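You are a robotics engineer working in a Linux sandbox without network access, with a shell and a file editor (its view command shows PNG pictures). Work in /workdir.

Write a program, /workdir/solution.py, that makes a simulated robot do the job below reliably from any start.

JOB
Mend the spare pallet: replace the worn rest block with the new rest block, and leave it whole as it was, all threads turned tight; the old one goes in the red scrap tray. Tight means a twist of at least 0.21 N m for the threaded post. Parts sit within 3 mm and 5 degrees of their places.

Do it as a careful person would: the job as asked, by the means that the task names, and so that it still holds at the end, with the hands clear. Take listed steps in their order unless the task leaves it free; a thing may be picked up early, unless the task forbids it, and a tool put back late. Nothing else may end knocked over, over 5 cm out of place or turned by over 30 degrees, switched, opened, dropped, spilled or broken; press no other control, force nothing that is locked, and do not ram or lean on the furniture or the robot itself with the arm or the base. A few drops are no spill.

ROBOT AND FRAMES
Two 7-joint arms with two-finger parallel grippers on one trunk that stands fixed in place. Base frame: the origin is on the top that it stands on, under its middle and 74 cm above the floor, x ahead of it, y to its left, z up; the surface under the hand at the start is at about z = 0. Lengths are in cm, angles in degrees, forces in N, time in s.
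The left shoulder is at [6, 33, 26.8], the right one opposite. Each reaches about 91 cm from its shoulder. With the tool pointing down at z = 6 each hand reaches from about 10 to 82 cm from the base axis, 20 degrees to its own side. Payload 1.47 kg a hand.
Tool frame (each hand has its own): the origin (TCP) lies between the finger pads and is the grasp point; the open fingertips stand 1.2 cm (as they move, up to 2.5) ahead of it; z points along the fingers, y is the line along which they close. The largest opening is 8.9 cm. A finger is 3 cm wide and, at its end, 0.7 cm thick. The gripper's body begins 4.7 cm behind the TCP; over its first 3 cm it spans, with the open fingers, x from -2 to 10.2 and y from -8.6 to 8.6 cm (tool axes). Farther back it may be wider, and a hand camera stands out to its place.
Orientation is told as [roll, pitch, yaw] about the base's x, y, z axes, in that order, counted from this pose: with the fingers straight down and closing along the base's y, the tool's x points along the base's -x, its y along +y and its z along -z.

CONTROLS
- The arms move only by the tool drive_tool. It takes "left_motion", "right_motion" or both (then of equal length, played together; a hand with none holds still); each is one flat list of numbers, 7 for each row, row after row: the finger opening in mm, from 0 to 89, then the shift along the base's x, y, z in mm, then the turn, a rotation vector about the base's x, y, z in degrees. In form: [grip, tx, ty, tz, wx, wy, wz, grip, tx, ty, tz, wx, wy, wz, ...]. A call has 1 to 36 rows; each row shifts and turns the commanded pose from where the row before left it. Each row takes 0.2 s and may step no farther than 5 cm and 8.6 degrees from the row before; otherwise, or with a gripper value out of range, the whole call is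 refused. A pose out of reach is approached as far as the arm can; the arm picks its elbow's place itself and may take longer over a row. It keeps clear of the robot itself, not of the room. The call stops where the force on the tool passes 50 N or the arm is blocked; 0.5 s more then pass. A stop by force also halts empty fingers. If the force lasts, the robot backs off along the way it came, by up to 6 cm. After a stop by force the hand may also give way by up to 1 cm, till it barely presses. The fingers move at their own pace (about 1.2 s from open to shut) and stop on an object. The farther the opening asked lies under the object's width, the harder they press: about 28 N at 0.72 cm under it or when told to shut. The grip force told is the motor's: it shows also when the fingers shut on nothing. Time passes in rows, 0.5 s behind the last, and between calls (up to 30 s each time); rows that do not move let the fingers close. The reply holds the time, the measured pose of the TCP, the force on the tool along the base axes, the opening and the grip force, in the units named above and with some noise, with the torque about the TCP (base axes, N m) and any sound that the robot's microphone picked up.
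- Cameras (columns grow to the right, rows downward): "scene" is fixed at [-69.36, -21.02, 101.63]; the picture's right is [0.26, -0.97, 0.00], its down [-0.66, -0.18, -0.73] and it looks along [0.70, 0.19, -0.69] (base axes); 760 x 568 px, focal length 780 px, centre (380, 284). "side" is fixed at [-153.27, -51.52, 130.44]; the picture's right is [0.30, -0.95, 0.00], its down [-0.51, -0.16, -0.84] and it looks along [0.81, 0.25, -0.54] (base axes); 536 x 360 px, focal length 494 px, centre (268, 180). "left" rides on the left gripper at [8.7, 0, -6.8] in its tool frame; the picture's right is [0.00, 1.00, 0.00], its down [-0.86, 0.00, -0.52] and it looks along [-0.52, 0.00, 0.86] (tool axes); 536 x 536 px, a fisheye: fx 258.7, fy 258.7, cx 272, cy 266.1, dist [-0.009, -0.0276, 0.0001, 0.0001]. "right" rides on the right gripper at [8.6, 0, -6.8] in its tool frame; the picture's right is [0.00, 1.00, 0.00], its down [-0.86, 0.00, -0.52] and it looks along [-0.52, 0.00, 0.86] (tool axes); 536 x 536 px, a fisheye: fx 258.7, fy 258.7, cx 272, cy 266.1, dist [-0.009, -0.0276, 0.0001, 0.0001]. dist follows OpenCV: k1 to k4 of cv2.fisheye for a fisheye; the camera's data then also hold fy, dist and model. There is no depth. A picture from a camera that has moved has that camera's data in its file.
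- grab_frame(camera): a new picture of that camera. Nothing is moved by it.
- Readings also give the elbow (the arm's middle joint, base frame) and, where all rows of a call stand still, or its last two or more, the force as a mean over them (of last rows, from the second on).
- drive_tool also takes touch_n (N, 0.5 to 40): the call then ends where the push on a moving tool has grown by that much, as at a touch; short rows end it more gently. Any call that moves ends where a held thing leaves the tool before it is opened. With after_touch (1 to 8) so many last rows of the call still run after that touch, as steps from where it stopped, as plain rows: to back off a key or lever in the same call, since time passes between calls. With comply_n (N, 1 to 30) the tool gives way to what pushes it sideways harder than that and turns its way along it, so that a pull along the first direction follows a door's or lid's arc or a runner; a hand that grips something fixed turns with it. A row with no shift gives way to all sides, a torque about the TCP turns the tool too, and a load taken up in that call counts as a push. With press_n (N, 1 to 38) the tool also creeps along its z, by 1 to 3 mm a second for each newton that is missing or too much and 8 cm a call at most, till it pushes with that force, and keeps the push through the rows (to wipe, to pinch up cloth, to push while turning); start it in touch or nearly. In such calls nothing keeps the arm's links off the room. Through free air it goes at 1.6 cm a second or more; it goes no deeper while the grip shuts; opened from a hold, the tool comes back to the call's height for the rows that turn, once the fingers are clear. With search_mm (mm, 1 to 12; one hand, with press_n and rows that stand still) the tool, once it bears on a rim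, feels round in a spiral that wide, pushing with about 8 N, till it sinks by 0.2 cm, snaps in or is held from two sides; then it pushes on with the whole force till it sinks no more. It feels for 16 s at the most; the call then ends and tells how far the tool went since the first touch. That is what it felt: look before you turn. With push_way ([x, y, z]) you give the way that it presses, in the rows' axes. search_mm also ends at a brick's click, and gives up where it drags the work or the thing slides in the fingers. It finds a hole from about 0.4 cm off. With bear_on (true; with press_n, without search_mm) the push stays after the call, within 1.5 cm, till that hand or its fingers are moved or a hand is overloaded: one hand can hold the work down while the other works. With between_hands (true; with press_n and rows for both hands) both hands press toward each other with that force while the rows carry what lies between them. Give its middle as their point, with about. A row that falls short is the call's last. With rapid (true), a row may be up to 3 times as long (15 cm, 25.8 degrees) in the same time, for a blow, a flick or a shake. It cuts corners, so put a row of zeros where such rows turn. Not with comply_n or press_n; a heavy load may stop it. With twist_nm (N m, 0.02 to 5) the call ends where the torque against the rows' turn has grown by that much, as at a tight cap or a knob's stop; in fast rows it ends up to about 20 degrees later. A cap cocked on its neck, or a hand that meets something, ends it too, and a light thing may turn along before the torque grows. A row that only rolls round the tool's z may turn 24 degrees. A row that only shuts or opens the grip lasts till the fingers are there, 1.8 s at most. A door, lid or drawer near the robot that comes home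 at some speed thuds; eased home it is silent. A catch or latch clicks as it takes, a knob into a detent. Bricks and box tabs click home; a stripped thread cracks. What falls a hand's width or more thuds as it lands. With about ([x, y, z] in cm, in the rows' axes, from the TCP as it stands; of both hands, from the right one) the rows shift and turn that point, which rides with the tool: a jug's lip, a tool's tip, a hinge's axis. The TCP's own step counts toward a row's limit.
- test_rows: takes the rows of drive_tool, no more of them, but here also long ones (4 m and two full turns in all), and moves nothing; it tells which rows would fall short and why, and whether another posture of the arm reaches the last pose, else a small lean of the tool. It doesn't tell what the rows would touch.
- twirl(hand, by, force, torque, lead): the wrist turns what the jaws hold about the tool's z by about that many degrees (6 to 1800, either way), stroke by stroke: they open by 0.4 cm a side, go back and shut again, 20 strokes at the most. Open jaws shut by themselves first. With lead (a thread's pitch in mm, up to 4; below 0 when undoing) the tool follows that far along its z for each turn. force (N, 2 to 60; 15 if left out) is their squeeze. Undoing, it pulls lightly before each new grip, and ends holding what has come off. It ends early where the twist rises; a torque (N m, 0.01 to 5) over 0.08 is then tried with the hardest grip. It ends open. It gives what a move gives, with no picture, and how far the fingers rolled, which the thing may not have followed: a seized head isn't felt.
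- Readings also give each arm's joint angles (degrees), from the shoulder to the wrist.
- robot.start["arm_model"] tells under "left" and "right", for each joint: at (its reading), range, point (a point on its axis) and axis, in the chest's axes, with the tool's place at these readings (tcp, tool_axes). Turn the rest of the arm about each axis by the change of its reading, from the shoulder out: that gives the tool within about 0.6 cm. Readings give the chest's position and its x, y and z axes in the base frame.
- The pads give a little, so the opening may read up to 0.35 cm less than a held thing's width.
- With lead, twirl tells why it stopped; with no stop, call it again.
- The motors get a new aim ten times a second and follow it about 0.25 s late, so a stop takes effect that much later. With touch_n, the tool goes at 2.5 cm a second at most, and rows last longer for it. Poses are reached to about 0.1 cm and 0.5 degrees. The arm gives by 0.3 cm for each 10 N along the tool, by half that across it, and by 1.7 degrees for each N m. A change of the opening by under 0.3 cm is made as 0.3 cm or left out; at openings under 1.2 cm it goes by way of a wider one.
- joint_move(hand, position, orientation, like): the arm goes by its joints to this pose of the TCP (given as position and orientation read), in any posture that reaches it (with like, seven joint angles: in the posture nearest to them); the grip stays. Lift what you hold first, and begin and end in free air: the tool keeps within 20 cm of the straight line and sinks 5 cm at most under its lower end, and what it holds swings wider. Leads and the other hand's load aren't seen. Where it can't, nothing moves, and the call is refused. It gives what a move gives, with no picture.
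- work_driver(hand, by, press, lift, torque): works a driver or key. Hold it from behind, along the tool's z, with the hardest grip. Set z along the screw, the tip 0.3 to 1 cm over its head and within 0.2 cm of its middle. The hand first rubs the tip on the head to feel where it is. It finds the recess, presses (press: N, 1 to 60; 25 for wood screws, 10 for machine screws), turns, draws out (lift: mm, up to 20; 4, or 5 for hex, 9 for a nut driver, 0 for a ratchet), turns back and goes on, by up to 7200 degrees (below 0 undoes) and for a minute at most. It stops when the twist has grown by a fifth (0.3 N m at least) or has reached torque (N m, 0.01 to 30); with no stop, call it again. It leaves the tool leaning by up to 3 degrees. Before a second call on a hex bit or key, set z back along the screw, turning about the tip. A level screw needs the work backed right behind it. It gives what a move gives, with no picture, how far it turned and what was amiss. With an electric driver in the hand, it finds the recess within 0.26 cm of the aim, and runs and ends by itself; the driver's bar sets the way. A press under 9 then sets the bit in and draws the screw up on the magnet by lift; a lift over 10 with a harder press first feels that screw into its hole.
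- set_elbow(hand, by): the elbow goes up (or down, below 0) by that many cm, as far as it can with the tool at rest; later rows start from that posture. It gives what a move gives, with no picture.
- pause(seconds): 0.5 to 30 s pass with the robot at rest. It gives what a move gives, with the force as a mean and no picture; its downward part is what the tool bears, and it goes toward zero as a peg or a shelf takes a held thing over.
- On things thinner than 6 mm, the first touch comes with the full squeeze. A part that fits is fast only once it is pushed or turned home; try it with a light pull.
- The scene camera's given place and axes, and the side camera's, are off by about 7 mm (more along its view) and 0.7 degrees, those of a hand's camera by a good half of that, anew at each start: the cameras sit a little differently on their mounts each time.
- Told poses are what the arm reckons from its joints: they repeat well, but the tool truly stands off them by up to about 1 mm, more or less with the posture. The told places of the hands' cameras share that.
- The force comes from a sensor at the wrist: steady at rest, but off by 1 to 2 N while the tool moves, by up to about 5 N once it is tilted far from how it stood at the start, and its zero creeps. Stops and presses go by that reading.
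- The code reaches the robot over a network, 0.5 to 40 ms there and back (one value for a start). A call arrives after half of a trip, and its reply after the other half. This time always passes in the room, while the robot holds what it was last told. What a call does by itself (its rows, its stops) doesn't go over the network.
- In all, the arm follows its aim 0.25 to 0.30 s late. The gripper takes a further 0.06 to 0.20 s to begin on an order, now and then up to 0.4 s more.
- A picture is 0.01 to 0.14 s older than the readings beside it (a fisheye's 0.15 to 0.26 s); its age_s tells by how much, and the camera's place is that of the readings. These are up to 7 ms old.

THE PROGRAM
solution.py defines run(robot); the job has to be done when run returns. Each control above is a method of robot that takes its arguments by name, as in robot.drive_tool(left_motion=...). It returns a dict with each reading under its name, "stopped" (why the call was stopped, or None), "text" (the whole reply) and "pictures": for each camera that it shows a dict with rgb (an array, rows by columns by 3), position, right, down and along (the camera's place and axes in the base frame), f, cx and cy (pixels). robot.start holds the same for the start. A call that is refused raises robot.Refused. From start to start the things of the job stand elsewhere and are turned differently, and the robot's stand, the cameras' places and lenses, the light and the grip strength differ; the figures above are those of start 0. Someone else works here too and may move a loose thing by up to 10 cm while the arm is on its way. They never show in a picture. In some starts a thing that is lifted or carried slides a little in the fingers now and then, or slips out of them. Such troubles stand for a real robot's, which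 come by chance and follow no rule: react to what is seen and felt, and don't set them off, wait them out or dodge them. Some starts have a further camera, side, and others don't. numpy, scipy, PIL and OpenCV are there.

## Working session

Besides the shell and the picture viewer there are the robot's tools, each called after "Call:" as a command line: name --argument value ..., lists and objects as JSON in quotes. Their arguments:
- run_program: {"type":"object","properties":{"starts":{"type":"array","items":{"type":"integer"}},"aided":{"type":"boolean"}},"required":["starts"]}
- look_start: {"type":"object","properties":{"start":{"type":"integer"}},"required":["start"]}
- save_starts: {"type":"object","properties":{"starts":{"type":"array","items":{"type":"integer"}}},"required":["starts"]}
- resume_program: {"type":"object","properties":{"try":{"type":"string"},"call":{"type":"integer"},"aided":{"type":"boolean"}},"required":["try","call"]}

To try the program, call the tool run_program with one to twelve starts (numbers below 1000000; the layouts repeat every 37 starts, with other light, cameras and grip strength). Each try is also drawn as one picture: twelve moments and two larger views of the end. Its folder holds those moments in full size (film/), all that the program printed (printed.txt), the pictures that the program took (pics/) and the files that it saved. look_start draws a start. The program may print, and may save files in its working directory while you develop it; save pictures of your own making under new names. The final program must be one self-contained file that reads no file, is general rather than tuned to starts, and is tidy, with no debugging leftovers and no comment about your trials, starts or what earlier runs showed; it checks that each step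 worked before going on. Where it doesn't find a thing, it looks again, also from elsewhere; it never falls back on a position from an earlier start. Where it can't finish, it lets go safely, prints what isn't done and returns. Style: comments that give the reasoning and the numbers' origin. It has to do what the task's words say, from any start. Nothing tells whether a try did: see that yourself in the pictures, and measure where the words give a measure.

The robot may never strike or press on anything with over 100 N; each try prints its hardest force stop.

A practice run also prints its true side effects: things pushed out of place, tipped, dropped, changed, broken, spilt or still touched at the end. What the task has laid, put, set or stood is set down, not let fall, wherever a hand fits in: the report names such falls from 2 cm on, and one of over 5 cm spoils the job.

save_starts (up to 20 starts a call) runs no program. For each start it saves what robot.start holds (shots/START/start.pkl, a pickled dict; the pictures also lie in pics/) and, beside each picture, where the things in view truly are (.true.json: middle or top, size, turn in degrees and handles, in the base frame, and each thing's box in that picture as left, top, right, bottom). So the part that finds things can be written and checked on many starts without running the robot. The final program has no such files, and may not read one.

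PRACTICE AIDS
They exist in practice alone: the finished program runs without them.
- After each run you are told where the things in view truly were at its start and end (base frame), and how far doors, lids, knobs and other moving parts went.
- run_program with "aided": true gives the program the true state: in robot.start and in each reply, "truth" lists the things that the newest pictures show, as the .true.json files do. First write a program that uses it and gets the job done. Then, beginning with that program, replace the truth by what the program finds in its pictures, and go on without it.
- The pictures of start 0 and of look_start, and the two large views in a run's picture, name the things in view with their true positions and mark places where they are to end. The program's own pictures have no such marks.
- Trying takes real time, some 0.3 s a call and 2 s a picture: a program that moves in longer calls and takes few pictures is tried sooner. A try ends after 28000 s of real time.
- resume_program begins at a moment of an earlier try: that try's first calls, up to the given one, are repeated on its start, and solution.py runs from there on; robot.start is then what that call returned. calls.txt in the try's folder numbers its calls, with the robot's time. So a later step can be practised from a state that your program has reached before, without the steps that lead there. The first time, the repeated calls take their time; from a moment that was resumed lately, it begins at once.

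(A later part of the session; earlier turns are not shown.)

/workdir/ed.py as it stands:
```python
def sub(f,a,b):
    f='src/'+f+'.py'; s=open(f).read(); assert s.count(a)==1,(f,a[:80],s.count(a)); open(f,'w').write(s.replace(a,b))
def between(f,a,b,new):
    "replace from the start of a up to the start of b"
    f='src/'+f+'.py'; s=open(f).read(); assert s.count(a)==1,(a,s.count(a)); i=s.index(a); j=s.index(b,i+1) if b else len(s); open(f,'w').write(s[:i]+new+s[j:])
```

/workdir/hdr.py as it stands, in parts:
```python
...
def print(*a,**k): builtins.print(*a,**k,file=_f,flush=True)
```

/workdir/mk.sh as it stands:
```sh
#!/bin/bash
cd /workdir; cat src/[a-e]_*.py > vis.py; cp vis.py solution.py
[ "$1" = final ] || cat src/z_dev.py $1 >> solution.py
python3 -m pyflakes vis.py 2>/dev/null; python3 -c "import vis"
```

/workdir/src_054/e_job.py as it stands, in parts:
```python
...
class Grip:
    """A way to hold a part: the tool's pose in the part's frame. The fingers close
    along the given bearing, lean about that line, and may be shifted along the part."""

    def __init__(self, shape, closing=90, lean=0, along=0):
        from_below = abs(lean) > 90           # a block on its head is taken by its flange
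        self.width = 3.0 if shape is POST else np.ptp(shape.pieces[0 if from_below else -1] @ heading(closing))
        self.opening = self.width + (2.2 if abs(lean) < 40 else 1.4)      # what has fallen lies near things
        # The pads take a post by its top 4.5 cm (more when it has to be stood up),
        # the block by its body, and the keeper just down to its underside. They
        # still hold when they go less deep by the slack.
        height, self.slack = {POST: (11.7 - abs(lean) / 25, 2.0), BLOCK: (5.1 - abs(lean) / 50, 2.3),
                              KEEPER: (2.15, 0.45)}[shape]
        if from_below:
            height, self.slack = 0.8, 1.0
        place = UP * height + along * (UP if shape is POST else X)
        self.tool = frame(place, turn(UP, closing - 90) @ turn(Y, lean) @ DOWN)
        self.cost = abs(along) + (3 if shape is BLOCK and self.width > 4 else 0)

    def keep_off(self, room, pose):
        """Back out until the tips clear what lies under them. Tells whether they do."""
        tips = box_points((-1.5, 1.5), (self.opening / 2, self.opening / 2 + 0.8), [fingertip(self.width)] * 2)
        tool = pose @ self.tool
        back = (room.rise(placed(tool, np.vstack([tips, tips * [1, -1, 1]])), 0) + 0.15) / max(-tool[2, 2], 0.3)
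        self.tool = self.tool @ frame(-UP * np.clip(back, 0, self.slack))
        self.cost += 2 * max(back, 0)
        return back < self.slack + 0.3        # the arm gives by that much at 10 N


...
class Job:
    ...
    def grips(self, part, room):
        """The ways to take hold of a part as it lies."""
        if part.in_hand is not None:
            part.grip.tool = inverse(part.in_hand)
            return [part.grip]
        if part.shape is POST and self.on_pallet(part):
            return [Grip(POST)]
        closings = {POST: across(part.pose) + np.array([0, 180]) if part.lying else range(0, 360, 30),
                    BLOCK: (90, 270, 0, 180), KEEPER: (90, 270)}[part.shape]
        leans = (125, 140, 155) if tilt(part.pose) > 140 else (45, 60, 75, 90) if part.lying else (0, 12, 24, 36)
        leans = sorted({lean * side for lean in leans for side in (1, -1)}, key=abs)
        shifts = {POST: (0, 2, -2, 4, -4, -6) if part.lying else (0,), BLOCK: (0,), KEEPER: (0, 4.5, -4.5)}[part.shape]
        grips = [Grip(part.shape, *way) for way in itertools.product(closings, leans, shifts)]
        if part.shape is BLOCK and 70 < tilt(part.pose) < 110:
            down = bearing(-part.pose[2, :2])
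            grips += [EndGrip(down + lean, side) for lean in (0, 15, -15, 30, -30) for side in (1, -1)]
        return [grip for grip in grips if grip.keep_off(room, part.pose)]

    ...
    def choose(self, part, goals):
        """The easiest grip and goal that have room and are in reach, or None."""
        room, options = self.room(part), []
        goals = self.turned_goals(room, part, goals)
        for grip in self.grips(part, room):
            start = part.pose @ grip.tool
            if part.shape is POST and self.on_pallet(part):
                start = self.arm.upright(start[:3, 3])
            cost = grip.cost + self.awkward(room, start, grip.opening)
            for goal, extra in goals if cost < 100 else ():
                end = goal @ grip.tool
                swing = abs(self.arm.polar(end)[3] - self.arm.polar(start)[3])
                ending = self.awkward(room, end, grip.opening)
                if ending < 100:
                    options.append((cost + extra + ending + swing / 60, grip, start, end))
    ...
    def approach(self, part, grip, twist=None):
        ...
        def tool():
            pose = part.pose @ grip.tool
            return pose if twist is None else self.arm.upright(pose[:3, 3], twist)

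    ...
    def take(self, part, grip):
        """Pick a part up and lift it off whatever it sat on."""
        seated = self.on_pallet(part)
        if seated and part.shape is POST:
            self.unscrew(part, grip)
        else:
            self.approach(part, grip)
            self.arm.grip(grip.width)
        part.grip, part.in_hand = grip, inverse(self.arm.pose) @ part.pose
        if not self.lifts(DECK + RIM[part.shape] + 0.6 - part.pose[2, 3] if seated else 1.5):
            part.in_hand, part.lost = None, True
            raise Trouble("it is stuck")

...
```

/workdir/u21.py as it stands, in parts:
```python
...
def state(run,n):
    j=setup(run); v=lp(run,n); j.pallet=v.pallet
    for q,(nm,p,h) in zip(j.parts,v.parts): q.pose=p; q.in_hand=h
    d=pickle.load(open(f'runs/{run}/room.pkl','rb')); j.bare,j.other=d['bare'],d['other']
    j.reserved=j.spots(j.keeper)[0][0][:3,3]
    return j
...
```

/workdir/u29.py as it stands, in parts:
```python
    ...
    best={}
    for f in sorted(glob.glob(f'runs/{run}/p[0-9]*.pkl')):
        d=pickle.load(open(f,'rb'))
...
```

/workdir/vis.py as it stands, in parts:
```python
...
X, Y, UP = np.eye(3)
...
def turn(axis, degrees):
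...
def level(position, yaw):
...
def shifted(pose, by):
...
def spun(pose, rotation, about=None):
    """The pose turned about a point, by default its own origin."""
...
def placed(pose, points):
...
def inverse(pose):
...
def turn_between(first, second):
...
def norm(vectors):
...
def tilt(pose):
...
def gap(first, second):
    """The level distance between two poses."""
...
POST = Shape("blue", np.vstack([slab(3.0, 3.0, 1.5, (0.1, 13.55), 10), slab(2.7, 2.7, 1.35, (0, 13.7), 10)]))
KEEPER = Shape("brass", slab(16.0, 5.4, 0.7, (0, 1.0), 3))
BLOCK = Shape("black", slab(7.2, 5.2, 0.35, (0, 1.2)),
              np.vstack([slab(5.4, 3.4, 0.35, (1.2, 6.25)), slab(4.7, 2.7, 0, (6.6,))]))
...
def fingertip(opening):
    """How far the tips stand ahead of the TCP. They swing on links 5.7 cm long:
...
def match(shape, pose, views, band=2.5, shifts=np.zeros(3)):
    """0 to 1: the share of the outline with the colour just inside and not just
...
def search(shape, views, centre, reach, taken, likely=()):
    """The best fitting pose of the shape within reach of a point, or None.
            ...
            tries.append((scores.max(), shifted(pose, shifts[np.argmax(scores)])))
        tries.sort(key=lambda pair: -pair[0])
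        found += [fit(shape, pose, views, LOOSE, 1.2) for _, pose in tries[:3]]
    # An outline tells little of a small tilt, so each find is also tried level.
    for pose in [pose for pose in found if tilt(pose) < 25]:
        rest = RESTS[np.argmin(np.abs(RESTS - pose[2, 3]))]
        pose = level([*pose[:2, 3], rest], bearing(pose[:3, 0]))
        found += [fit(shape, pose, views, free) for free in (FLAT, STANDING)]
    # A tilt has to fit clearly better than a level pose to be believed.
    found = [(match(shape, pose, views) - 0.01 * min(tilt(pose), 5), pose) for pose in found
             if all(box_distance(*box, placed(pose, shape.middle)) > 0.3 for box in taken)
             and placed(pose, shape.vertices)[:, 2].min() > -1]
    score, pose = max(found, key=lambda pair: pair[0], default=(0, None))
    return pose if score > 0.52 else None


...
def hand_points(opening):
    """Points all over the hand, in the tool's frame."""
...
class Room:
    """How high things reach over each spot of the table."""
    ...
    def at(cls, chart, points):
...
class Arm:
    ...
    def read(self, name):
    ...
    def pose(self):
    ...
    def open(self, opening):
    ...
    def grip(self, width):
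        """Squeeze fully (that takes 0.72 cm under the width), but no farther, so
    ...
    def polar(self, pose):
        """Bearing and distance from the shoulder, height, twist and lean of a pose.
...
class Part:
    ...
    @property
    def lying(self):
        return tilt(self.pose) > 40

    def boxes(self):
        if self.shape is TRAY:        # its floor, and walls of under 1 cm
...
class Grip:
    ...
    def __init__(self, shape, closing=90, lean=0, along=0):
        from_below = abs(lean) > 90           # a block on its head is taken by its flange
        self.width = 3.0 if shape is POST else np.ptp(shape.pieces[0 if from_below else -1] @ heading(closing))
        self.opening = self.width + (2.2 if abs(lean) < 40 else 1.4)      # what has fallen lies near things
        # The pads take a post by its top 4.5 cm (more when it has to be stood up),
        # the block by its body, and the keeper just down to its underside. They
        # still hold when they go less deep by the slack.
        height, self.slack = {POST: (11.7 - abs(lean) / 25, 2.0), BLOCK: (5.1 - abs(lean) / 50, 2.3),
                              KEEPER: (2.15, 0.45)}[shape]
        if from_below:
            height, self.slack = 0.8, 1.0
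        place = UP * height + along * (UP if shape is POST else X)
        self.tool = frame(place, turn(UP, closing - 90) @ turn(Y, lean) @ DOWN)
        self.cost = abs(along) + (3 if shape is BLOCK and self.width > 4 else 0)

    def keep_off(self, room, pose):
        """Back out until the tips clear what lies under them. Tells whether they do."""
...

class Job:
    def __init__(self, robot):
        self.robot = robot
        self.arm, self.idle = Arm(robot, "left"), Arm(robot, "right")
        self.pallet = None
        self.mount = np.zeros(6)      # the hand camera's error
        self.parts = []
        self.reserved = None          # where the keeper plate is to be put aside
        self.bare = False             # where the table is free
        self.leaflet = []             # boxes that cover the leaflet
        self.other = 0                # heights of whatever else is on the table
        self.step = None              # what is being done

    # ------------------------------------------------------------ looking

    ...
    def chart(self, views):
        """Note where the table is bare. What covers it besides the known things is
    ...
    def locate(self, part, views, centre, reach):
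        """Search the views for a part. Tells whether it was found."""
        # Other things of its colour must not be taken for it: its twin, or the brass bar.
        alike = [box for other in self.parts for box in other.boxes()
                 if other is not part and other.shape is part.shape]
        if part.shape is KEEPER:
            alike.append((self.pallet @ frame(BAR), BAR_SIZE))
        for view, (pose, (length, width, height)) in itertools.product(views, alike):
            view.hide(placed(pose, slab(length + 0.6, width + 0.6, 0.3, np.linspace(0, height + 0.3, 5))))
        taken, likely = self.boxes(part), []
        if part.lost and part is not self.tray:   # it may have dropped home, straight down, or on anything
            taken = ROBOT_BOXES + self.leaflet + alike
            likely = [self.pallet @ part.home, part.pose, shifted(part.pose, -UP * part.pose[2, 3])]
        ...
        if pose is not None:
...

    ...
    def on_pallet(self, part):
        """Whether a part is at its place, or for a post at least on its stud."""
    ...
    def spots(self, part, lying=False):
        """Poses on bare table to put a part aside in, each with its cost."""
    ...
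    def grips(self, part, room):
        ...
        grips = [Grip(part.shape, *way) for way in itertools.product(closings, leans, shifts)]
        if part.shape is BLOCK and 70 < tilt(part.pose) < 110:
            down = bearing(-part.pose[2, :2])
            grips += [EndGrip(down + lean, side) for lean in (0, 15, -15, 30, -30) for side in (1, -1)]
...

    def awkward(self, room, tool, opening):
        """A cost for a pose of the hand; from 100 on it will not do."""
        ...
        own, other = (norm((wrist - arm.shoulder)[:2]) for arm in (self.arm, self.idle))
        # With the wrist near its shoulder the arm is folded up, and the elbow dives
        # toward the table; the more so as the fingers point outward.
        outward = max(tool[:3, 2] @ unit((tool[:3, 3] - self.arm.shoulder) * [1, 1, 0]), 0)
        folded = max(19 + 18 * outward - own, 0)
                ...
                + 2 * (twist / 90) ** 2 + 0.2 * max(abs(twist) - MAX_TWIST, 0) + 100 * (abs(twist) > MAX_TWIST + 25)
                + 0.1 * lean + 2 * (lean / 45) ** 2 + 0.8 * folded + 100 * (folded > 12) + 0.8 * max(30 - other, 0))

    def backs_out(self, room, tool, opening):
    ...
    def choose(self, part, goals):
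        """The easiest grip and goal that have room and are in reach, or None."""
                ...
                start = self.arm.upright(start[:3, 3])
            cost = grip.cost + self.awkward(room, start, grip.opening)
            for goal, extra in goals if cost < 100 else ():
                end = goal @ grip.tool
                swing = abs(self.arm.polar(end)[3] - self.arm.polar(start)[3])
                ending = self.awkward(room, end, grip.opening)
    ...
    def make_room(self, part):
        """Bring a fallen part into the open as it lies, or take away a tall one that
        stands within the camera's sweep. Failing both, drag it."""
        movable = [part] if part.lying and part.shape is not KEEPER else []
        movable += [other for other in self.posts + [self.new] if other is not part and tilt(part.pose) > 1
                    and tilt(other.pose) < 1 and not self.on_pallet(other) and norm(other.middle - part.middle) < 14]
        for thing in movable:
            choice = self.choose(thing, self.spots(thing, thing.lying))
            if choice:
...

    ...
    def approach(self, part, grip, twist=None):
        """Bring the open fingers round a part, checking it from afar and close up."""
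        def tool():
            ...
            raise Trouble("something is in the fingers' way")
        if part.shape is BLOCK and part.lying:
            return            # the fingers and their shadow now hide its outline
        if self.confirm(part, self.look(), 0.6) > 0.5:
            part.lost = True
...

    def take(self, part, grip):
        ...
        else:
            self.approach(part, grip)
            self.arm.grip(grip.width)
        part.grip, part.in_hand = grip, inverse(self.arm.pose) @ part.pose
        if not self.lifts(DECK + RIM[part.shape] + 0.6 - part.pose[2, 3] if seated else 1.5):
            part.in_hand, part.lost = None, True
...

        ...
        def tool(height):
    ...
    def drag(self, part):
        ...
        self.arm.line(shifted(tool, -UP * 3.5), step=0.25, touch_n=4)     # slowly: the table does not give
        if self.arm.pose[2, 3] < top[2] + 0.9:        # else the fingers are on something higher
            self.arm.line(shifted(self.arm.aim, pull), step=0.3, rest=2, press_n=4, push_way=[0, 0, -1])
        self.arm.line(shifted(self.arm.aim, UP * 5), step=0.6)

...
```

View /workdir/v/a.png

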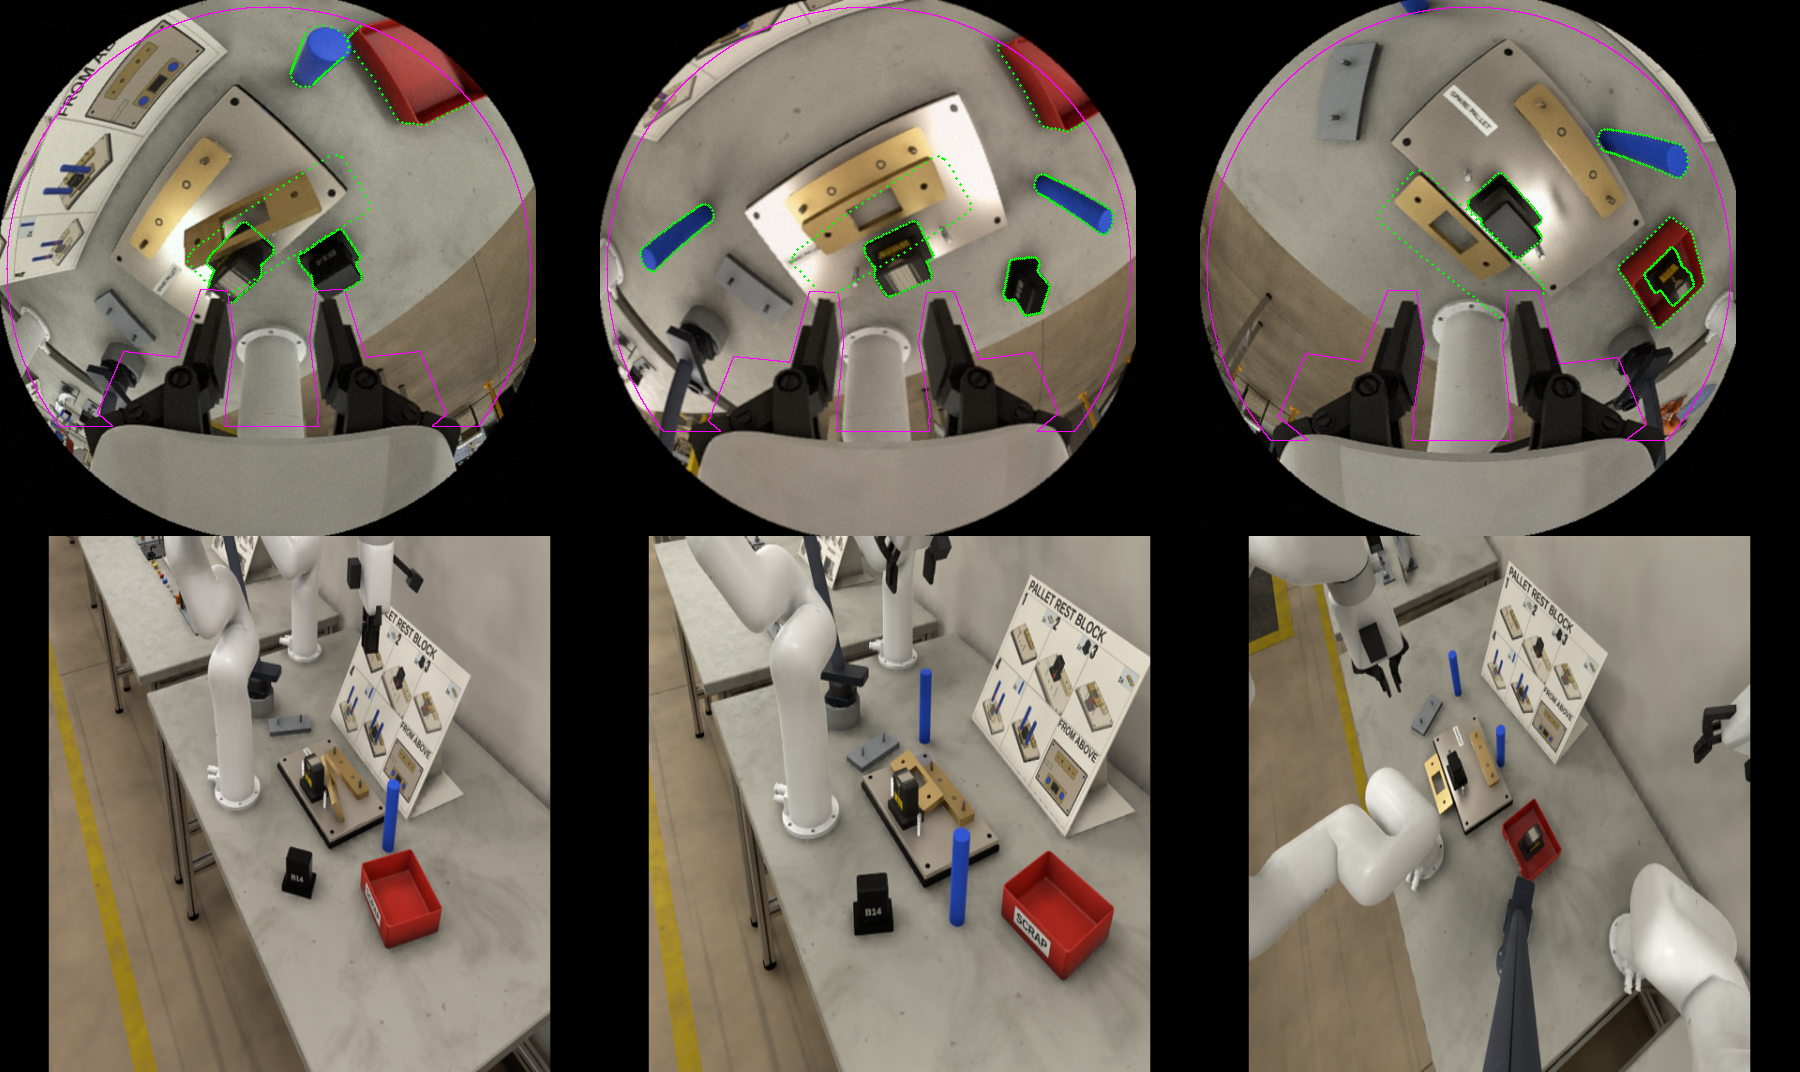

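```bash
cd /workdir && cat > e1.py <<'E'
from ed import *
sub('e_job','''    def lying(self):
        return tilt(self.pose) > 40
''','''    def lying(self):
        """Whether it is on its side. The keeper plate at most leans on something."""
        return self.shape is not KEEPER and tilt(self.pose) > 40
''')
sub('e_job','''        self.cost = abs(along) + (3 if shape is BLOCK and self.width > 4 else 0)
''','''        # A block is held best across its narrow way; a post can be turned only from straight over it.
        self.cost = abs(along) + 3 * (shape is BLOCK and self.width > 4) + 10 * (shape is POST and 0 < abs(lean) < 40)
''')
sub('e_job','''class Job:
''','''class RailGrip(Grip):
    """The keeper plate held by one of the rails beside its window, with a finger in
    the window. That needs room on one of its long sides only."""

    def __init__(self, closing, lean, side):
        super().__init__(KEEPER, closing, lean)
        self.width, self.opening, self.cost = 0.95, 2.35, 6
        deeper = fingertip(self.width) - fingertip(KEEPER.size[1])
        self.tool = shifted(self.tool, Y * side * (KEEPER.size[1] - self.width) / 2 + UP * deeper)


class Job:
''')
sub('e_job','''        self.step = None              # what is being done
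''','''        self.step = None              # what is being done
        self.failed = []              # poses of the hand in which it did not get hold of a part
''')
sub('e_job','''        if part.shape is BLOCK and 70 < tilt(part.pose) < 110:
''','''        if part.shape is KEEPER:
            grips += [RailGrip(*way) for way in itertools.product(closings, leans, (1, -1))]
        if part.shape is BLOCK and 70 < tilt(part.pose) < 110:
''')
sub('e_job','''        # With the wrist near its shoulder the arm is folded up, and the elbow dives
        # toward the table; the more so as the fingers point outward.
''','''        # With the wrist near its shoulder the arm is folded up, and the elbow dives
        # toward the table: by 30 cm over the next 2 cm, and sooner as the fingers point outward.
''')
sub('e_job','''                + 0.1 * lean + 2 * (lean / 45) ** 2 + 0.8 * folded + 100 * (folded > 12) + 0.8 * max(30 - other, 0))
''','''                + 0.1 * lean + 2 * (lean / 45) ** 2 + 0.8 * max(30 - other, 0)
                + 0.8 * folded + min(folded, 3) ** 2 + 100 * (folded > 12))
''')
sub('e_job','''            cost = grip.cost + self.awkward(room, start, grip.opening)
''','''            cost = grip.cost + self.awkward(room, start, grip.opening)
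            # What went wrong once is likely to do so again, unless the grip is another.
            cost += sum(max(10 - norm(turn_between(start, pose)) / 3 - gap(start, pose), 0) for pose in self.failed)
''')
sub('e_job','''        """Bring a fallen part into the open as it lies, or take away a tall one that
        stands within the camera's sweep. Failing both, drag it."""
        movable = [part] if part.lying and part.shape is not KEEPER else []
        movable += [other for other in self.posts + [self.new] if other is not part and tilt(part.pose) > 1
                    and tilt(other.pose) < 1 and not self.on_pallet(other) and norm(other.middle - part.middle) < 14]
        for thing in movable:
''','''        """Bring a part into the open as it lies, or take away a tall one that stands
        within the camera's sweep of a fallen one. Failing both, drag it."""
        tall = [other for other in self.posts + [self.new] if other is not part and tilt(part.pose) > 1
                and tilt(other.pose) < 1 and not self.on_pallet(other) and norm(other.middle - part.middle) < 14]
        for thing in [part] + tall:
''')
sub('e_job','''        if part.shape is BLOCK and part.lying:
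            return            # the fingers and their shadow now hide its outline
''','''        if part.lying:
            return            # the camera now sees it end on, and the fingers hide its outline
''')
sub('e_job','''        else:
            self.approach(part, grip)
            self.arm.grip(grip.width)
''','''        else:
            self.failed.append(part.pose @ grip.tool)
            self.approach(part, grip)
            self.arm.grip(grip.width)
            self.failed.pop()
''')
sub('e_job','''        if self.arm.pose[2, 3] < top[2] + 0.9:        # else the fingers are on something higher
''','''        # Much higher, the fingers are on something else. The keeper's tilt shows poorly.
        if self.arm.pose[2, 3] < top[2] + (2.0 if part.shape is KEEPER else 0.9):
''')
E
python3 e1.py && ./mk.sh && awk 'length>120' solution.py | head -3 | cut -c1-80
cat > u32.py <<'E'
# all keeper recoveries: level or tilted?
from u21 import *
import vis,re,sys
from multiprocessing import Pool
cases=[]
for f in sorted(glob.glob('runs/0[45]*/log.txt')):
    L=open(f).read().split('\n'); 
    for i,l in enumerate(L):
        if l.startswith('> recover <keeper'):
            ns=[]
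            for k in L[i+1:i+60]:
                if k.endswith(' picture'): ns.append(int(k.split()[0][1:]))
                if k.startswith('TRUTH'):
                    m=re.search(r'keep\[([^\]]*)\]y(\S+?)t(\d+)',k)
                    if m and len(ns)<=3: cases.append((f[5:-8],ns,np.array(m.group(1).split(','),float),int(m.group(3))))
                    break
def one(c):
    run,ns,mid,t=c
    try: j=state(run,ns[0])
    except Exception as e: return None
    views=[lp(run,n) for n in ns]; q=j.keeper; q.lost=True; q.in_hand=None
    m0=vis.match; seen=[]
    def m(shape,pose,views,*a):
        r=m0(shape,pose,views,*a)
        if not a: seen.append((r,m0(shape,pose,views,1.5),m0(shape,pose,views,1.0),tilt(pose),pose[2,3]))
        return r
    vis.match=m
    j.locate(q,views,q.middle,20); vis.match=m0
    S=np.array(seen); out=f'{run} {ns[0]} true t{t} z{mid[2]} got t{tilt(q.pose):.0f} '
    for b in range(3):
        lv=S[S[:,3]<1]; tl=S[S[:,3]>=1]
        if len(lv) and len(tl):
            k=tl[:,b].argmax(); out+=f' | {lv[:,b].max():.2f} {tl[k,b]:.2f} t{tl[k,3]:.0f}'
    return out
if __name__=='__main__':
    print(len(cases))
    with Pool(4) as p:
        for r in p.imap(one,cases):
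            if r: print(r,flush=True)
E
nproc; timeout 500 python3 u32.py
```

```text
                LOG(f"  #{s.n} t{r['t']} n{len(k[h+'_motion'])//7}", *[f"{a}={b}
                pickle.dump(dict(p=p, tool=s.job.arm.pose, w=s.job.arm.read('gri
                h = k['hand']; LOG(f"  #{s.n} {'ELBOW' if name == 'set_elbow' el
2
90
043_start122 156 true t0 z4.1 got t0  | 0.77 0.44 t13 | 0.66 0.34 t13 | 0.51 0.26 t13
044_start141 667 true t7 z1.2 got t0  | 0.94 0.97 t9 | 0.81 0.89 t9 | 0.64 0.73 t9
044_start141 781 true t16 z1.2 got t16  | 0.84 0.97 t16 | 0.65 0.87 t16 | 0.49 0.70 t16
044_start141 800 true t15 z1.2 got t0  | 0.93 0.97 t16 | 0.70 0.85 t16 | 0.52 0.68 t16
044_start141 820 true t0 z0.5 got t0  | 1.00 0.98 t13 | 0.96 0.85 t13 | 0.84 0.70 t13
044_start146 310 true t16 z1.2 got t27  | 0.18 0.64 t27 | 0.14 0.52 t27 | 0.10 0.40 t27
044_start146 331 true t0 z0.5 got t0  | 0.84 0.84 t2 | 0.80 0.80 t2 | 0.68 0.68 t2
044_start146 352 true t0 z0.5 got t0  | 0.83 0.83 t2 | 0.80 0.79 t2 | 0.68 0.68 t2
044_start146 373 true t0 z0.5 got t0  | 0.82 0.82 t1 | 0.79 0.79 t2 | 0.67 0.67 t2
044_start146 394 true t0 z0.5 got t0  | 0.83 0.83 t2 | 0.79 0.79 t2 | 0.67 0.68 t2
044_start146 415 true t0 z0.5 got t0  | 0.83 0.83 t7 | 0.80 0.80 t7 | 0.69 0.69 t7
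044_start146 436 true t0 z0.5 got t0  | 0.83 0.43 t12 | 0.80 0.36 t12 | 0.67 0.28 t12
044_start147 298 true t0 z0.5 got t0  | 0.71 0.71 t10 | 0.68 0.67 t10 | 0.58 0.55 t10
044_start148 360 true t0 z0.5 got t0  | 0.72 0.73 t10 | 0.61 0.61 t7 | 0.50 0.50 t7
044_start148 381 true t0 z0.5 got t0  | 0.80 0.80 t12 | 0.78 0.71 t12 | 0.69 0.57 t12
046_start152 161 true t180 z0.5 got t0  | 0.92 0.85 t13 | 0.85 0.70 t13 | 0.70 0.54 t13
046_start152 272 true t180 z0.5 got t0  | 0.92 0.78 t13 | 0.87 0.60 t13 | 0.73 0.47 t13
046_start153 232 true t0 z0.5 got t0  | 0.86 0.87 t3 | 0.82 0.82 t2 | 0.71 0.70 t2
046_start156 155 true t0 z4.1 got t0  | 0.92 0.92 t2 | 0.85 0.82 t2 | 0.71 0.67 t2
046_start156 243 true t16 z1.2 got t16  | 0.75 0.87 t16 | 0.59 0.76 t16 | 0.45 0.60 t16
046_start156 263 true t0 z0.5 got t0  | 0.86 0.84 t13 | 0.80 0.74 t13 | 0.67 0.58 t13
046_start157 278 true t0 z0.5 got t0  | 0.90 0.90 t14 | 0.88 0.83 t14 | 0.74 0.68 t14
046_start159 164 true t0 z4.1 got t0  | 0.73 0.70 t5 | 0.68 0.65 t5 | 0.59 0.55 t5
046_start159 252 true t0 z0.5 got t0  | 0.89 0.89 t7 | 0.86 0.85 t2 | 0.75 0.73 t2
046_start159 273 true t0 z0.5 got t0  | 0.91 0.90 t12 | 0.88 0.81 t12 | 0.80 0.64 t12
046_start160 253 true t0 z0.5 got t0  | 0.92 0.92 t13 | 0.89 0.81 t13 | 0.75 0.62 t13
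046_start161 247 true t0 z0.5 got t0  | 0.75 0.75 t12 | 0.73 0.66 t12 | 0.64 0.53 t12
046_start162 367 true t29 z6.7 got t29  | 0.52 0.96 t29 | 0.36 0.80 t29 | 0.25 0.62 t29
046_start163 220 true t180 z0.5 got t0  | 0.95 0.86 t12 | 0.86 0.66 t12 | 0.70 0.48 t12
046_start163 294 true t180 z0.5 got t0  | 0.89 0.18 t6 | 0.73 0.14 t6 | 0.53 0.10 t6
046_start163 316 true t180 z0.5 got t0  | 0.91 0.16 t9 | 0.74 0.13 t9 | 0.53 0.09 t9
046_start163 336 true t180 z0.5 got t0  | 0.85 0.84 t2 | 0.67 0.66 t2 | 0.48 0.46 t1
046_start163 359 true t180 z0.5 got t0  | 0.83 0.77 t12 | 0.69 0.60 t12 | 0.51 0.43 t12
046_start163 382 true t180 z0.5 got t0  | 0.87 0.17 t6 | 0.71 0.13 t6 | 0.50 0.09 t6
046_start163 404 true t180 z0.5 got t0  | 0.90 0.16 t6 | 0.74 0.12 t6 | 0.52 0.08 t6
046_start163 426 true t180 z0.5 got t0  | 0.89 0.89 t1 | 0.76 0.75 t1 | 0.55 0.55 t1
046_start163 448 true t180 z0.5 got t0  | 0.87 0.52 t12 | 0.69 0.39 t12 | 0.50 0.28 t12
053_start164 303 true t58 z5.0 got t58  | 0.58 0.90 t58 | 0.45 0.71 t58 | 0.34 0.54 t58
053_start164 345 true t58 z5.0 got t58  | 0.60 0.91 t58 | 0.46 0.75 t58 | 0.34 0.58 t58
053_start164 366 true t58 z5.0 got t58  | 0.61 0.92 t58 | 0.46 0.75 t58 | 0.35 0.58 t58
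053_start164 387 true t58 z5.0 got t58  | 0.61 0.91 t58 | 0.46 0.76 t58 | 0.34 0.59 t58
053_start164 407 true t58 z5.0 got t58  | 0.62 0.92 t58 | 0.47 0.76 t58 | 0.35 0.58 t58
053_start164 429 true t58 z5.0 got t58  | 0.61 0.92 t58 | 0.46 0.74 t58 | 0.33 0.56 t58
053_start164 450 true t58 z5.0 got t58  | 0.61 0.92 t58 | 0.46 0.76 t58 | 0.34 0.59 t58
053_start166 184 true t0 z0.5 got t0  | 0.78 0.77 t11 | 0.65 0.64 t11 | 0.50 0.49 t11
053_start166 296 true t0 z0.5 got t0  | 0.84 0.84 t8 | 0.79 0.75 t8 | 0.66 0.59 t8
053_start167 195 true t7 z1.2 got t0  | 0.84 0.86 t8 | 0.73 0.79 t8 | 0.58 0.66 t8
053_start167 313 true t0 z0.5 got t0  | 0.81 0.81 t10 | 0.77 0.73 t10 | 0.67 0.59 t10
053_start167 334 true t0 z0.5 got t0  | 0.84 0.84 t12 | 0.82 0.73 t12 | 0.74 0.58 t12
053_start168 251 true t16 z2.5 got t17  | 0.65 0.96 t17 | 0.43 0.79 t17 | 0.29 0.60 t17
053_start169 180 true t23 z8.3 got t23  | 0.37 0.95 t23 | 0.29 0.82 t23 | 0.23 0.64 t23
053_start169 295 true t0 z0.5 got t0  | 0.92 0.90 t1 | 0.79 0.78 t1 | 0.62 0.61 t1
053_start169 317 true t0 z0.5 got t0  | 0.92 0.91 t10 | 0.86 0.76 t10 | 0.72 0.60 t10
053_start170 163 true t16 z1.2 got t0  | 0.94 0.83 t28 | 0.76 0.67 t28 | 0.56 0.53 t28
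053_start170 331 true t0 z0.5 got t0  | 0.94 0.93 t12 | 0.90 0.78 t12 | 0.76 0.61 t12
053_start170 360 true t0 z0.5 got t0  | 0.88 0.64 t14 | 0.85 0.56 t14 | 0.74 0.45 t14
053_start172 159 true t162 z3.7 got t0  | 0.96 0.98 t18 | 0.81 0.83 t18 | 0.63 0.64 t18
053_start172 179 true t162 z3.7 got t0  | 0.97 0.99 t17 | 0.83 0.86 t17 | 0.64 0.66 t17
053_start172 199 true t162 z3.7 got t0  | 0.96 0.99 t16 | 0.82 0.84 t18 | 0.63 0.65 t16
053_start172 218 true t162 z3.7 got t0  | 0.97 0.98 t18 | 0.83 0.84 t18 | 0.65 0.64 t18
053_start172 239 true t162 z3.7 got t0  | 0.96 0.99 t20 | 0.83 0.85 t19 | 0.65 0.65 t19
053_start172 261 true t165 z3.6 got t0  | 0.92 0.94 t15 | 0.74 0.80 t15 | 0.55 0.58 t15
053_start172 283 true t165 z3.6 got t0  | 0.89 0.94 t14 | 0.66 0.78 t14 | 0.48 0.57 t14
053_start172 304 true t165 z3.6 got t0  | 0.92 0.95 t14 | 0.74 0.80 t14 | 0.55 0.61 t14
053_start173 198 true t180 z0.5 got t0  | 0.90 0.85 t12 | 0.85 0.64 t12 | 0.73 0.48 t12
053_start173 327 true t165 z1.2 got t15  | 0.74 0.93 t15 | 0.54 0.72 t15 | 0.44 0.57 t15
053_start173 352 true t165 z1.2 got t15  | 0.81 0.96 t15 | 0.59 0.79 t15 | 0.46 0.62 t15
053_start173 376 true t165 z1.2 got t15  | 0.81 0.97 t15 | 0.58 0.81 t15 | 0.46 0.63 t15
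053_start173 401 true t165 z1.2 got t15  | 0.81 0.98 t15 | 0.59 0.82 t15 | 0.46 0.64 t15
053_start173 425 true t164 z1.2 got t15  | 0.81 0.97 t15 | 0.58 0.82 t15 | 0.45 0.64 t15
053_start173 449 true t164 z1.2 got t15  | 0.81 0.97 t15 | 0.58 0.82 t15 | 0.44 0.65 t15
053_start173 474 true t164 z1.2 got t15  | 0.81 0.96 t15 | 0.58 0.80 t15 | 0.45 0.65 t15
053_start173 497 true t164 z1.2 got t15  | 0.81 0.97 t15 | 0.61 0.81 t15 | 0.47 0.64 t15
053_start174 167 true t0 z0.5 got t0  | 0.99 0.99 t1 | 0.92 0.92 t1 | 0.76 0.76 t1
053_start175 178 true t0 z0.5 got t0  | 0.83 0.43 t7 | 0.77 0.36 t8 | 0.65 0.28 t8
053_start175 336 true t0 z0.5 got t0  | 0.78 0.78 t11 | 0.76 0.70 t11 | 0.69 0.55 t11
055_start221 221 true t0 z0.5 got t0  | 0.78 0.78 t9 | 0.72 0.72 t3 | 0.59 0.60 t3
055_start221 243 true t0 z0.5 got t0  | 0.79 0.79 t1 | 0.75 0.76 t1 | 0.63 0.64 t1
055_start221 265 true t0 z0.5 got t0  | 0.82 0.81 t13 | 0.77 0.69 t13 | 0.64 0.50 t13
```

```bash
cd /workdir && cat > e1.py <<'E'
from ed import *
sub('b_vis','''    # A tilt has to fit clearly better than a level pose to be believed.
    found = [(match(shape, pose, views) - 0.01 * min(tilt(pose), 5), pose) for pose in found
''','''    # A tilt has to fit clearly better than a level pose to be believed; the flat keeper shows it least.
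    doubt = 0.003 if shape is KEEPER else 0.01
    found = [(match(shape, pose, views) - doubt * min(tilt(pose), 5), pose) for pose in found
''')
E
python3 e1.py && ./mk.sh && cat > u33.py <<'E'
from u21 import *
import time
for run,ns in [('053_start164',(303,306,309)),('053_start172',(159,162,166)),('053_start173',(327,331,335)),('055_start221',(221,))]:
    if len(ns)==1:
        a=[int(f[-7:-4]) for f in sorted(glob.glob(f'runs/{run}/p[0-9]*.pkl'))]; i=a.index(ns[0]); ns=a[i:i+3]
    j=state(run,ns[0]); views=[lp(run,n) for n in ns]; q=j.keeper; q.lost=True; q.in_hand=None
    j.locate(q,views,q.middle,20); j.chart(views); t=time.time()
    c=j.choose(q,j.spots(q)); print(run,F(q.pose),c and (type(c[0]).__name__,c[0].tool[:3,3],round(180-tilt(q.pose@c[0].tool)),round(c[0].cost,1),round(j.awkward(j.room(q),q.pose@c[0].tool,c[0].opening),1),F(c[1])),round(time.time()-t,1))
    room=j.room(q)
    if not c:
      for way in itertools.product((90,270),(0,24,-24),(1,-1)):
        g=RailGrip(*way); ok=g.keep_off(room,q.pose); T=q.pose@g.tool
        P=placed(T,hand_points(g.opening)); r=Room.at(room.padded[0],P)-P[:,2]; i=r.argmax()
        print('   ',way,ok,round(g.cost,1),round(j.awkward(room,T,g.opening)),hand_points(g.opening)[i],P[i],round(r[i],2),round(j.arm.polar(T)[3]))
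E
python3 u33.py
```

```text
Traceback (most recent call last):
  File "/workdir/u33.py", line 8, in <module>
    c=j.choose(q,j.spots(q)); print(run,F(q.pose),c and (type(c[0]).__name__,c[0].tool[:3,3],round(180-tilt(q.pose@c[0].tool)),round(c[0].cost,1),round(j.awkward(j.room(q),q.pose@c[0].tool,c[0].opening),1),F(c[1])),round(time.time()-t,1))
  File "/workdir/vis.py", line 1366, in choose
    cost += sum(max(10 - norm(turn_between(start, pose)) / 3 - gap(start, pose), 0) for pose in self.failed)
                                                                                                ^^^^^^^^^^^
AttributeError: 'Job' object has no attribute 'failed'
```

```bash
cd /workdir && sed -i 's/j=setup(run); v=lp(run,n); j.pallet=v.pallet/j=setup(run); j.failed=[]; v=lp(run,n); j.pallet=v.pallet/' u21.py && python3 u33.py
```

```text
053_start164 [ 32.06 -30.84   4.69]y-65.1t57.6 None 0.0
    (90, 0, 1) False 11.4 112 [  4.5   5.5 -24. ] [ 54.55 -15.45  12.59] 11.41 108
    (90, 0, -1) False 12.1 112 [  4.5   5.5 -24. ] [ 52.39 -16.44  16.35] 3.65 109
    (90, 24, 1) False 12.7 112 [  4.5    5.5  -21.33] [ 56.36 -24.81  11.16] 4.84 95
    (90, 24, -1) False 11.7 20 [ 2.8   5.06 -4.7 ] [ 39.62 -26.83   6.76] -1.16 96
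    (90, -24, 1) False 12.8 113 [  4.5   5.5 -24. ] [47.52 -8.18 10.46] 13.54 121
    (90, -24, -1) True 6 113 [  2.25   5.5  -24.  ] [ 46.68 -11.03  14.49] 5.51 123
    (270, 0, 1) False 11.4 110 [ -4.5  -5.5 -24. ] [ 54.55 -15.45  12.59] 11.41 -72
    (270, 0, -1) False 12.1 110 [ -4.5  -5.5 -24. ] [ 52.39 -16.44  16.35] 3.65 -71
    (270, 24, 1) False 12.8 111 [ -4.5  -5.5 -24. ] [47.52 -8.18 10.46] 13.54 -59
    (270, 24, -1) True 6 111 [ -2.25  -5.5  -24.  ] [ 46.68 -11.03  14.49] 5.51 -57
    (270, -24, 1) False 12.7 111 [ -4.5   -5.5  -21.33] [ 56.36 -24.81  11.16] 4.84 -85
    (270, -24, -1) False 11.7 19 [-0.8 -6.5 -4.7] [ 40.47 -28.45   5.11] -1.31 -84
053_start172 [ 31.79 -24.83   3.22]y-45.0t18.3 None 0.0
    (90, 0, 1) True 6 114 [-2.  -6.5 -4.7] [ 28.75 -30.73   8.69] 0.31 116
    (90, 0, -1) False 10.0 119 [-0.5  -1.98 -0.15] [ 28.64 -28.7    4.83] 4.17 121
    (90, 24, 1) True 6.2 107 [-0.8 -6.5 -4.7] [ 29.38 -31.08   8.09] 0.91 120
    (90, 24, -1) False 10.4 108 [ 0.5  -1.98 -0.15] [ 28.1  -28.23   4.97] 4.03 125
    (90, -24, 1) True 6.2 123 [ 0.4 -6.5 -4.7] [ 25.8  -27.57   8.26] 0.74 112
    (90, -24, -1) False 11.3 227 [ 0.5  -1.98 -0.15] [ 27.85 -27.79   4.59] 4.41 116
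    (270, 0, 1) True 6 111 [ 1.6  6.5 -4.7] [ 28.47 -30.45   8.69] 0.31 -64
    (270, 0, -1) False 10.0 117 [ 0.5   1.98 -0.15] [ 28.64 -28.7    4.83] 4.17 -59
    (270, 24, 1) True 6.2 121 [-0.8  6.5 -4.7] [ 25.58 -27.27   8.11] 0.89 -68
    (270, 24, -1) False 11.3 224 [-0.5   1.98 -0.15] [ 27.85 -27.79   4.59] 4.41 -64
    (270, -24, 1) True 6.2 105 [ 0.4  6.5 -4.7] [ 29.08 -30.86   8.24] 0.76 -60
    (270, -24, -1) False 10.4 105 [-0.5   1.98 -0.15] [ 28.1  -28.23   4.97] 4.03 -55
053_start173 [23.56 35.05  0.66]y-135.9t14.7 None 0.0
    (90, 0, 1) False 10.3 117 [ 0.6   4.17 -2.  ] [27.43 31.93  7.06] 1.94 41
    (90, 0, -1) True 7.3 117 [ 1.5  -1.98  2.54] [21.73 39.08 -0.03] 0.03 29
    (90, 24, 1) False 11.6 229 [ -4.5  -5.5 -16. ] [10.84 32.68 15.02] 14.98 44
    (90, 24, -1) False 8.3 231 [ -4.5   -5.5  -13.33] [ 9.05 36.07 11.53] 18.47 33
    (90, -24, 1) False 11.6 104 [1.5  1.98 2.54] [26.77 32.49  1.69] 1.91 37
    (90, -24, -1) False 8.3 104 [ 1.5  -1.98  2.54] [21.11 38.31 -0.44] 0.44 26
    (270, 0, 1) False 10.3 122 [-0.6  -4.17 -2.  ] [27.43 31.93  7.06] 1.94 -139
    (270, 0, -1) True 7.3 125 [ 10.4   1.8 -10. ] [11.11 32.97 12.17] 17.83 -151
    (270, 24, 1) False 11.6 110 [-1.5  -1.98  2.54] [26.77 32.49  1.69] 1.91 -143
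    (270, 24, -1) False 8.3 113 [-1.5   1.98  2.54] [21.11 38.31 -0.44] 0.44 -154
    (270, -24, 1) False 11.6 233 [  4.5   5.5 -16. ] [10.84 32.68 15.02] 14.98 -136
    (270, -24, -1) False 8.3 239 [10.4  1.8 -7.5] [10.74 29.98  5.  ] 25.0 -147
055_start221 [27.77 33.3   0.  ]y-136.5t0.0 ('RailGrip', array([ 0.  , -2.23,  2.7 ]), 0, np.float64(6.4), np.float64(1.4), '[27.97 42.39  0.  ]y-135.0t0.0') 0.2
```

```bash
cd /workdir && cat > e1.py <<'E'
from ed import *
between('e_job','class RailGrip','class Job:','''class RailGrip(Grip):
    """The keeper plate held by one of the rails beside its window, with a finger in
    the window. That needs room on one of its long sides only. The hand may be rolled
    a little about the rail, so that it stays upright over a plate that is propped up."""

    def __init__(self, closing, lean, side, roll):
        super().__init__(KEEPER, closing, lean)
        self.width, self.opening, self.cost = 0.95, 2.35, 6 + abs(roll) / 5
        rail = Y * side * (KEEPER.size[1] - self.width) / 2
        deeper = fingertip(self.width) - fingertip(KEEPER.size[1])
        self.tool = spun(shifted(self.tool, rail + UP * deeper), turn(X, roll), rail + KEEPER.middle)


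''')
sub('e_job','itertools.product(closings, leans, (1, -1))]','itertools.product(closings, leans[:5], (1, -1), (0, 15, -15))]')
E
cat ed.py; python3 e1.py && grep -n -A3 'deeper), turn' src/e_job.py && ./mk.sh && sed -i 's/(0,24,-24),(1,-1)):/(0,24,-24),(1,-1),(15,-15)):/' u33.py && python3 u33.py | grep -v False
```

```text
def sub(f,a,b):
    f='src/'+f+'.py'; s=open(f).read(); assert s.count(a)==1,(f,a[:80],s.count(a)); open(f,'w').write(s.replace(a,b))
def between(f,a,b,new):
    "replace from the start of a up to the start of b"
    f='src/'+f+'.py'; s=open(f).read(); assert s.count(a)==1,(a,s.count(a)); i=s.index(a); j=s.index(b,i+1) if b else len(s); open(f,'w').write(s[:i]+new+s[j:])
93:        self.tool = spun(shifted(self.tool, rail + UP * deeper), turn(X, roll), rail + KEEPER.middle)
94-
95-
96-class Job:
053_start164 [ 32.06 -30.84   4.69]y-65.1t57.6 None 0.1
    (90, -24, -1, 15) True 9.0 19 [-0.5  -1.18  2.54] [ 31.12 -32.92   7.54] -1.54 119
    (90, -24, -1, -15) True 9.0 117 [ -4.5   5.5 -24. ] [ 52.76 -15.02   9.28] 14.72 127
    (270, 24, -1, 15) True 9.0 16 [0.5  1.18 2.54] [ 31.12 -32.92   7.54] -1.54 -61
    (270, 24, -1, -15) True 9.0 114 [  4.5  -5.5 -24. ] [ 52.76 -15.02   9.28] 14.72 -53
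053_start172 [ 31.79 -24.83   3.22]y-45.0t18.3 None 0.1
    (90, 0, 1, 15) True 9.0 126 [-2.  -6.5 -4.7] [ 28.16 -31.31   6.4 ] 2.6 117
    (90, 0, 1, -15) True 9.1 7 [-1.5   1.18  2.54] [ 35.08 -23.66   3.96] -0.16 116
    (90, 24, 1, 15) True 9.1 109 [-0.8 -6.5 -4.7] [ 28.89 -31.52   5.83] 3.17 124
    (90, 24, 1, -15) True 10.0 14 [-1.5   1.18  2.54] [ 34.39 -22.97   3.92] -0.12 117
    (90, -24, 1, 15) True 9.1 232 [ 0.4 -6.5 -4.7] [ 25.32 -28.07   5.99] 3.01 109
    (90, -24, 1, -15) True 10.0 14 [1.5  1.18 2.54] [ 33.66 -22.23   3.93] -0.13 115
    (270, 0, 1, 15) True 9.0 123 [ 2.8  6.5 -4.7] [ 28.72 -31.88   6.39] 2.61 -63
    (270, 0, 1, -15) True 9.1 4 [ 1.5  -1.18  2.54] [ 35.08 -23.66   3.96] -0.16 -64
    (270, 24, 1, 15) True 9.1 230 [ 0.4  6.5 -4.7] [ 25.71 -28.71   6.25] 2.75 -71
    (270, 24, 1, -15) True 10.0 12 [-1.5  -1.18  2.54] [ 33.66 -22.23   3.93] -0.13 -65
    (270, -24, 1, 15) True 9.1 106 [ 0.4  6.5 -4.7] [ 28.57 -31.32   5.96] 3.04 -56
    (270, -24, 1, -15) True 10.0 12 [ 1.5  -1.18  2.54] [ 34.39 -22.97   3.92] -0.12 -63
053_start173 [23.56 35.05  0.66]y-135.9t14.7 None 0.1
    (90, 0, -1, -15) True 9.3 17 [1.5  1.98 2.54] [24.42 36.31  0.16] -0.16 31
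    (90, 24, -1, -15) True 10.2 225 [ -4.5   -5.5  -13.33] [11.23 33.83 13.37] 16.63 31
    (90, -24, -1, -15) True 10.2 11 [1.5  1.98 2.54] [23.72 35.63  0.03] -0.03 31
    (270, 0, -1, -15) True 9.3 25 [-1.5  -1.98  2.54] [24.42 36.31  0.16] -0.16 -149
    (270, 24, -1, -15) True 10.2 111 [ 1.6 -6.5 -5.7] [27.28 32.72  8.8 ] 0.2 -149
    (270, -24, -1, -15) True 10.2 233 [  4.5    5.5  -13.33] [11.23 33.83 13.37] 16.63 -149
055_start221 [27.77 33.3   0.  ]y-136.5t0.0 ('RailGrip', array([ 0.  , -2.23,  2.7 ]), 0, np.float64(6.4), np.float64(1.4), '[27.97 42.39  0.  ]y-135.0t0.0') 0.2
```

```bash
cd /workdir && cat > e1.py <<'E'
from ed import *
between('e_job','class RailGrip','class Job:','''class RailGrip(Grip):
    """The keeper plate held by one of the rails beside its window, with a finger in
    the window. That needs room on one of its long sides only. Over a plate that is
    propped up the hand may stay upright: the closing pads roll the plate level."""

    def __init__(self, closing, lean, side, roll):
        super().__init__(KEEPER, closing, lean)
        self.width, self.opening, self.slack, self.cost = 0.95, 2.35, 0.3, 6 + abs(roll) / 5
        rail = Y * side * (KEEPER.size[1] - self.width) / 2
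        self.tool = shifted(self.tool, rail + UP * 0.5)       # the tips of nearly shut fingers stand out farther
        self.righting = spun(np.eye(4), turn(X, roll), rail + KEEPER.middle)


''')
sub('e_job','''    along the given bearing, lean about that line, and may be shifted along the part."""
''','''    along the given bearing, lean about that line, and may be shifted along the part."""

    righting = np.eye(4)      # how the part moves as the fingers close on it
''')
sub('e_job','''    def keep_off(self, room, pose):
''','''    def on(self, pose):
        """The tool's pose for taking hold of a part that has the given one."""
        return pose @ self.righting @ self.tool

    def keep_off(self, room, pose):
''')
sub('e_job','        tool = pose @ self.tool\n','        tool = self.on(pose)\n')
sub('e_job','            start = part.pose @ grip.tool\n','            start = grip.on(part.pose)\n')
sub('e_job','            pose = part.pose @ grip.tool\n','            pose = grip.on(part.pose)\n')
sub('e_job','self.failed.append(part.pose @ grip.tool)','self.failed.append(grip.on(part.pose))')
sub('e_job','part.grip, part.in_hand = grip, inverse(self.arm.pose) @ part.pose\n','part.grip, part.in_hand = grip, inverse(self.arm.pose) @ part.pose @ grip.righting\n')
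sub('e_job','            part.grip.tool = inverse(part.in_hand)\n','            part.grip.tool, part.grip.righting = inverse(part.in_hand), np.eye(4)\n')
E
python3 e1.py && ./mk.sh && sed -i 's/q.pose@c\[0\].tool/c[0].on(q.pose)/g; s/T=q.pose@g.tool/T=g.on(q.pose)/' u33.py && python3 u33.py | grep -v False; grep -n 'grip.tool' src/e_job.py
```

```text
053_start164 [ 32.06 -30.84   4.69]y-65.1t57.6 None 0.1
    (90, -24, -1, 15) True 9.0 19 [-0.5  -1.18  2.54] [ 31.22 -32.87   7.66] -1.66 119
    (90, -24, -1, -15) True 9.0 117 [ -4.5   5.5 -24. ] [ 52.9  -14.95   9.33] 14.67 127
    (270, 24, -1, 15) True 9.0 16 [0.5  1.18 2.54] [ 31.22 -32.87   7.66] -1.66 -61
    (270, 24, -1, -15) True 9.0 114 [  4.5  -5.5 -24. ] [ 52.9  -14.95   9.33] 14.67 -53
053_start172 [ 31.79 -24.83   3.22]y-45.0t18.3 ('RailGrip', array([0.  , 2.23, 2.65]), 3, 9.0, np.float64(2.4), '[ 40.06 -10.55   0.  ]y-45.0t0.0') 0.3
053_start173 [23.56 35.05  0.66]y-135.9t14.7 ('RailGrip', array([-0.05, -2.23,  2.89]), 12, np.float64(9.5), np.float64(9.6), '[24.89 48.37 -0.  ]y-120.0t0.0') 0.2
055_start221 [27.77 33.3   0.  ]y-136.5t0.0 ('RailGrip', array([ 0.  , -2.23,  2.7 ]), 0, np.float64(6.1), np.float64(1.4), '[27.97 42.39  0.  ]y-135.0t0.0') 0.2
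419:            part.grip.tool, part.grip.righting = inverse(part.in_hand), np.eye(4)
465:                later = min([self.awkward(room, goal @ grip.tool, grip.opening)
485:                end = goal @ grip.tool
501:            load = np.vstack([hand, placed(inverse(grip.tool), shape_points(part.shape))])
505:                return grip, end @ inverse(grip.tool)
```

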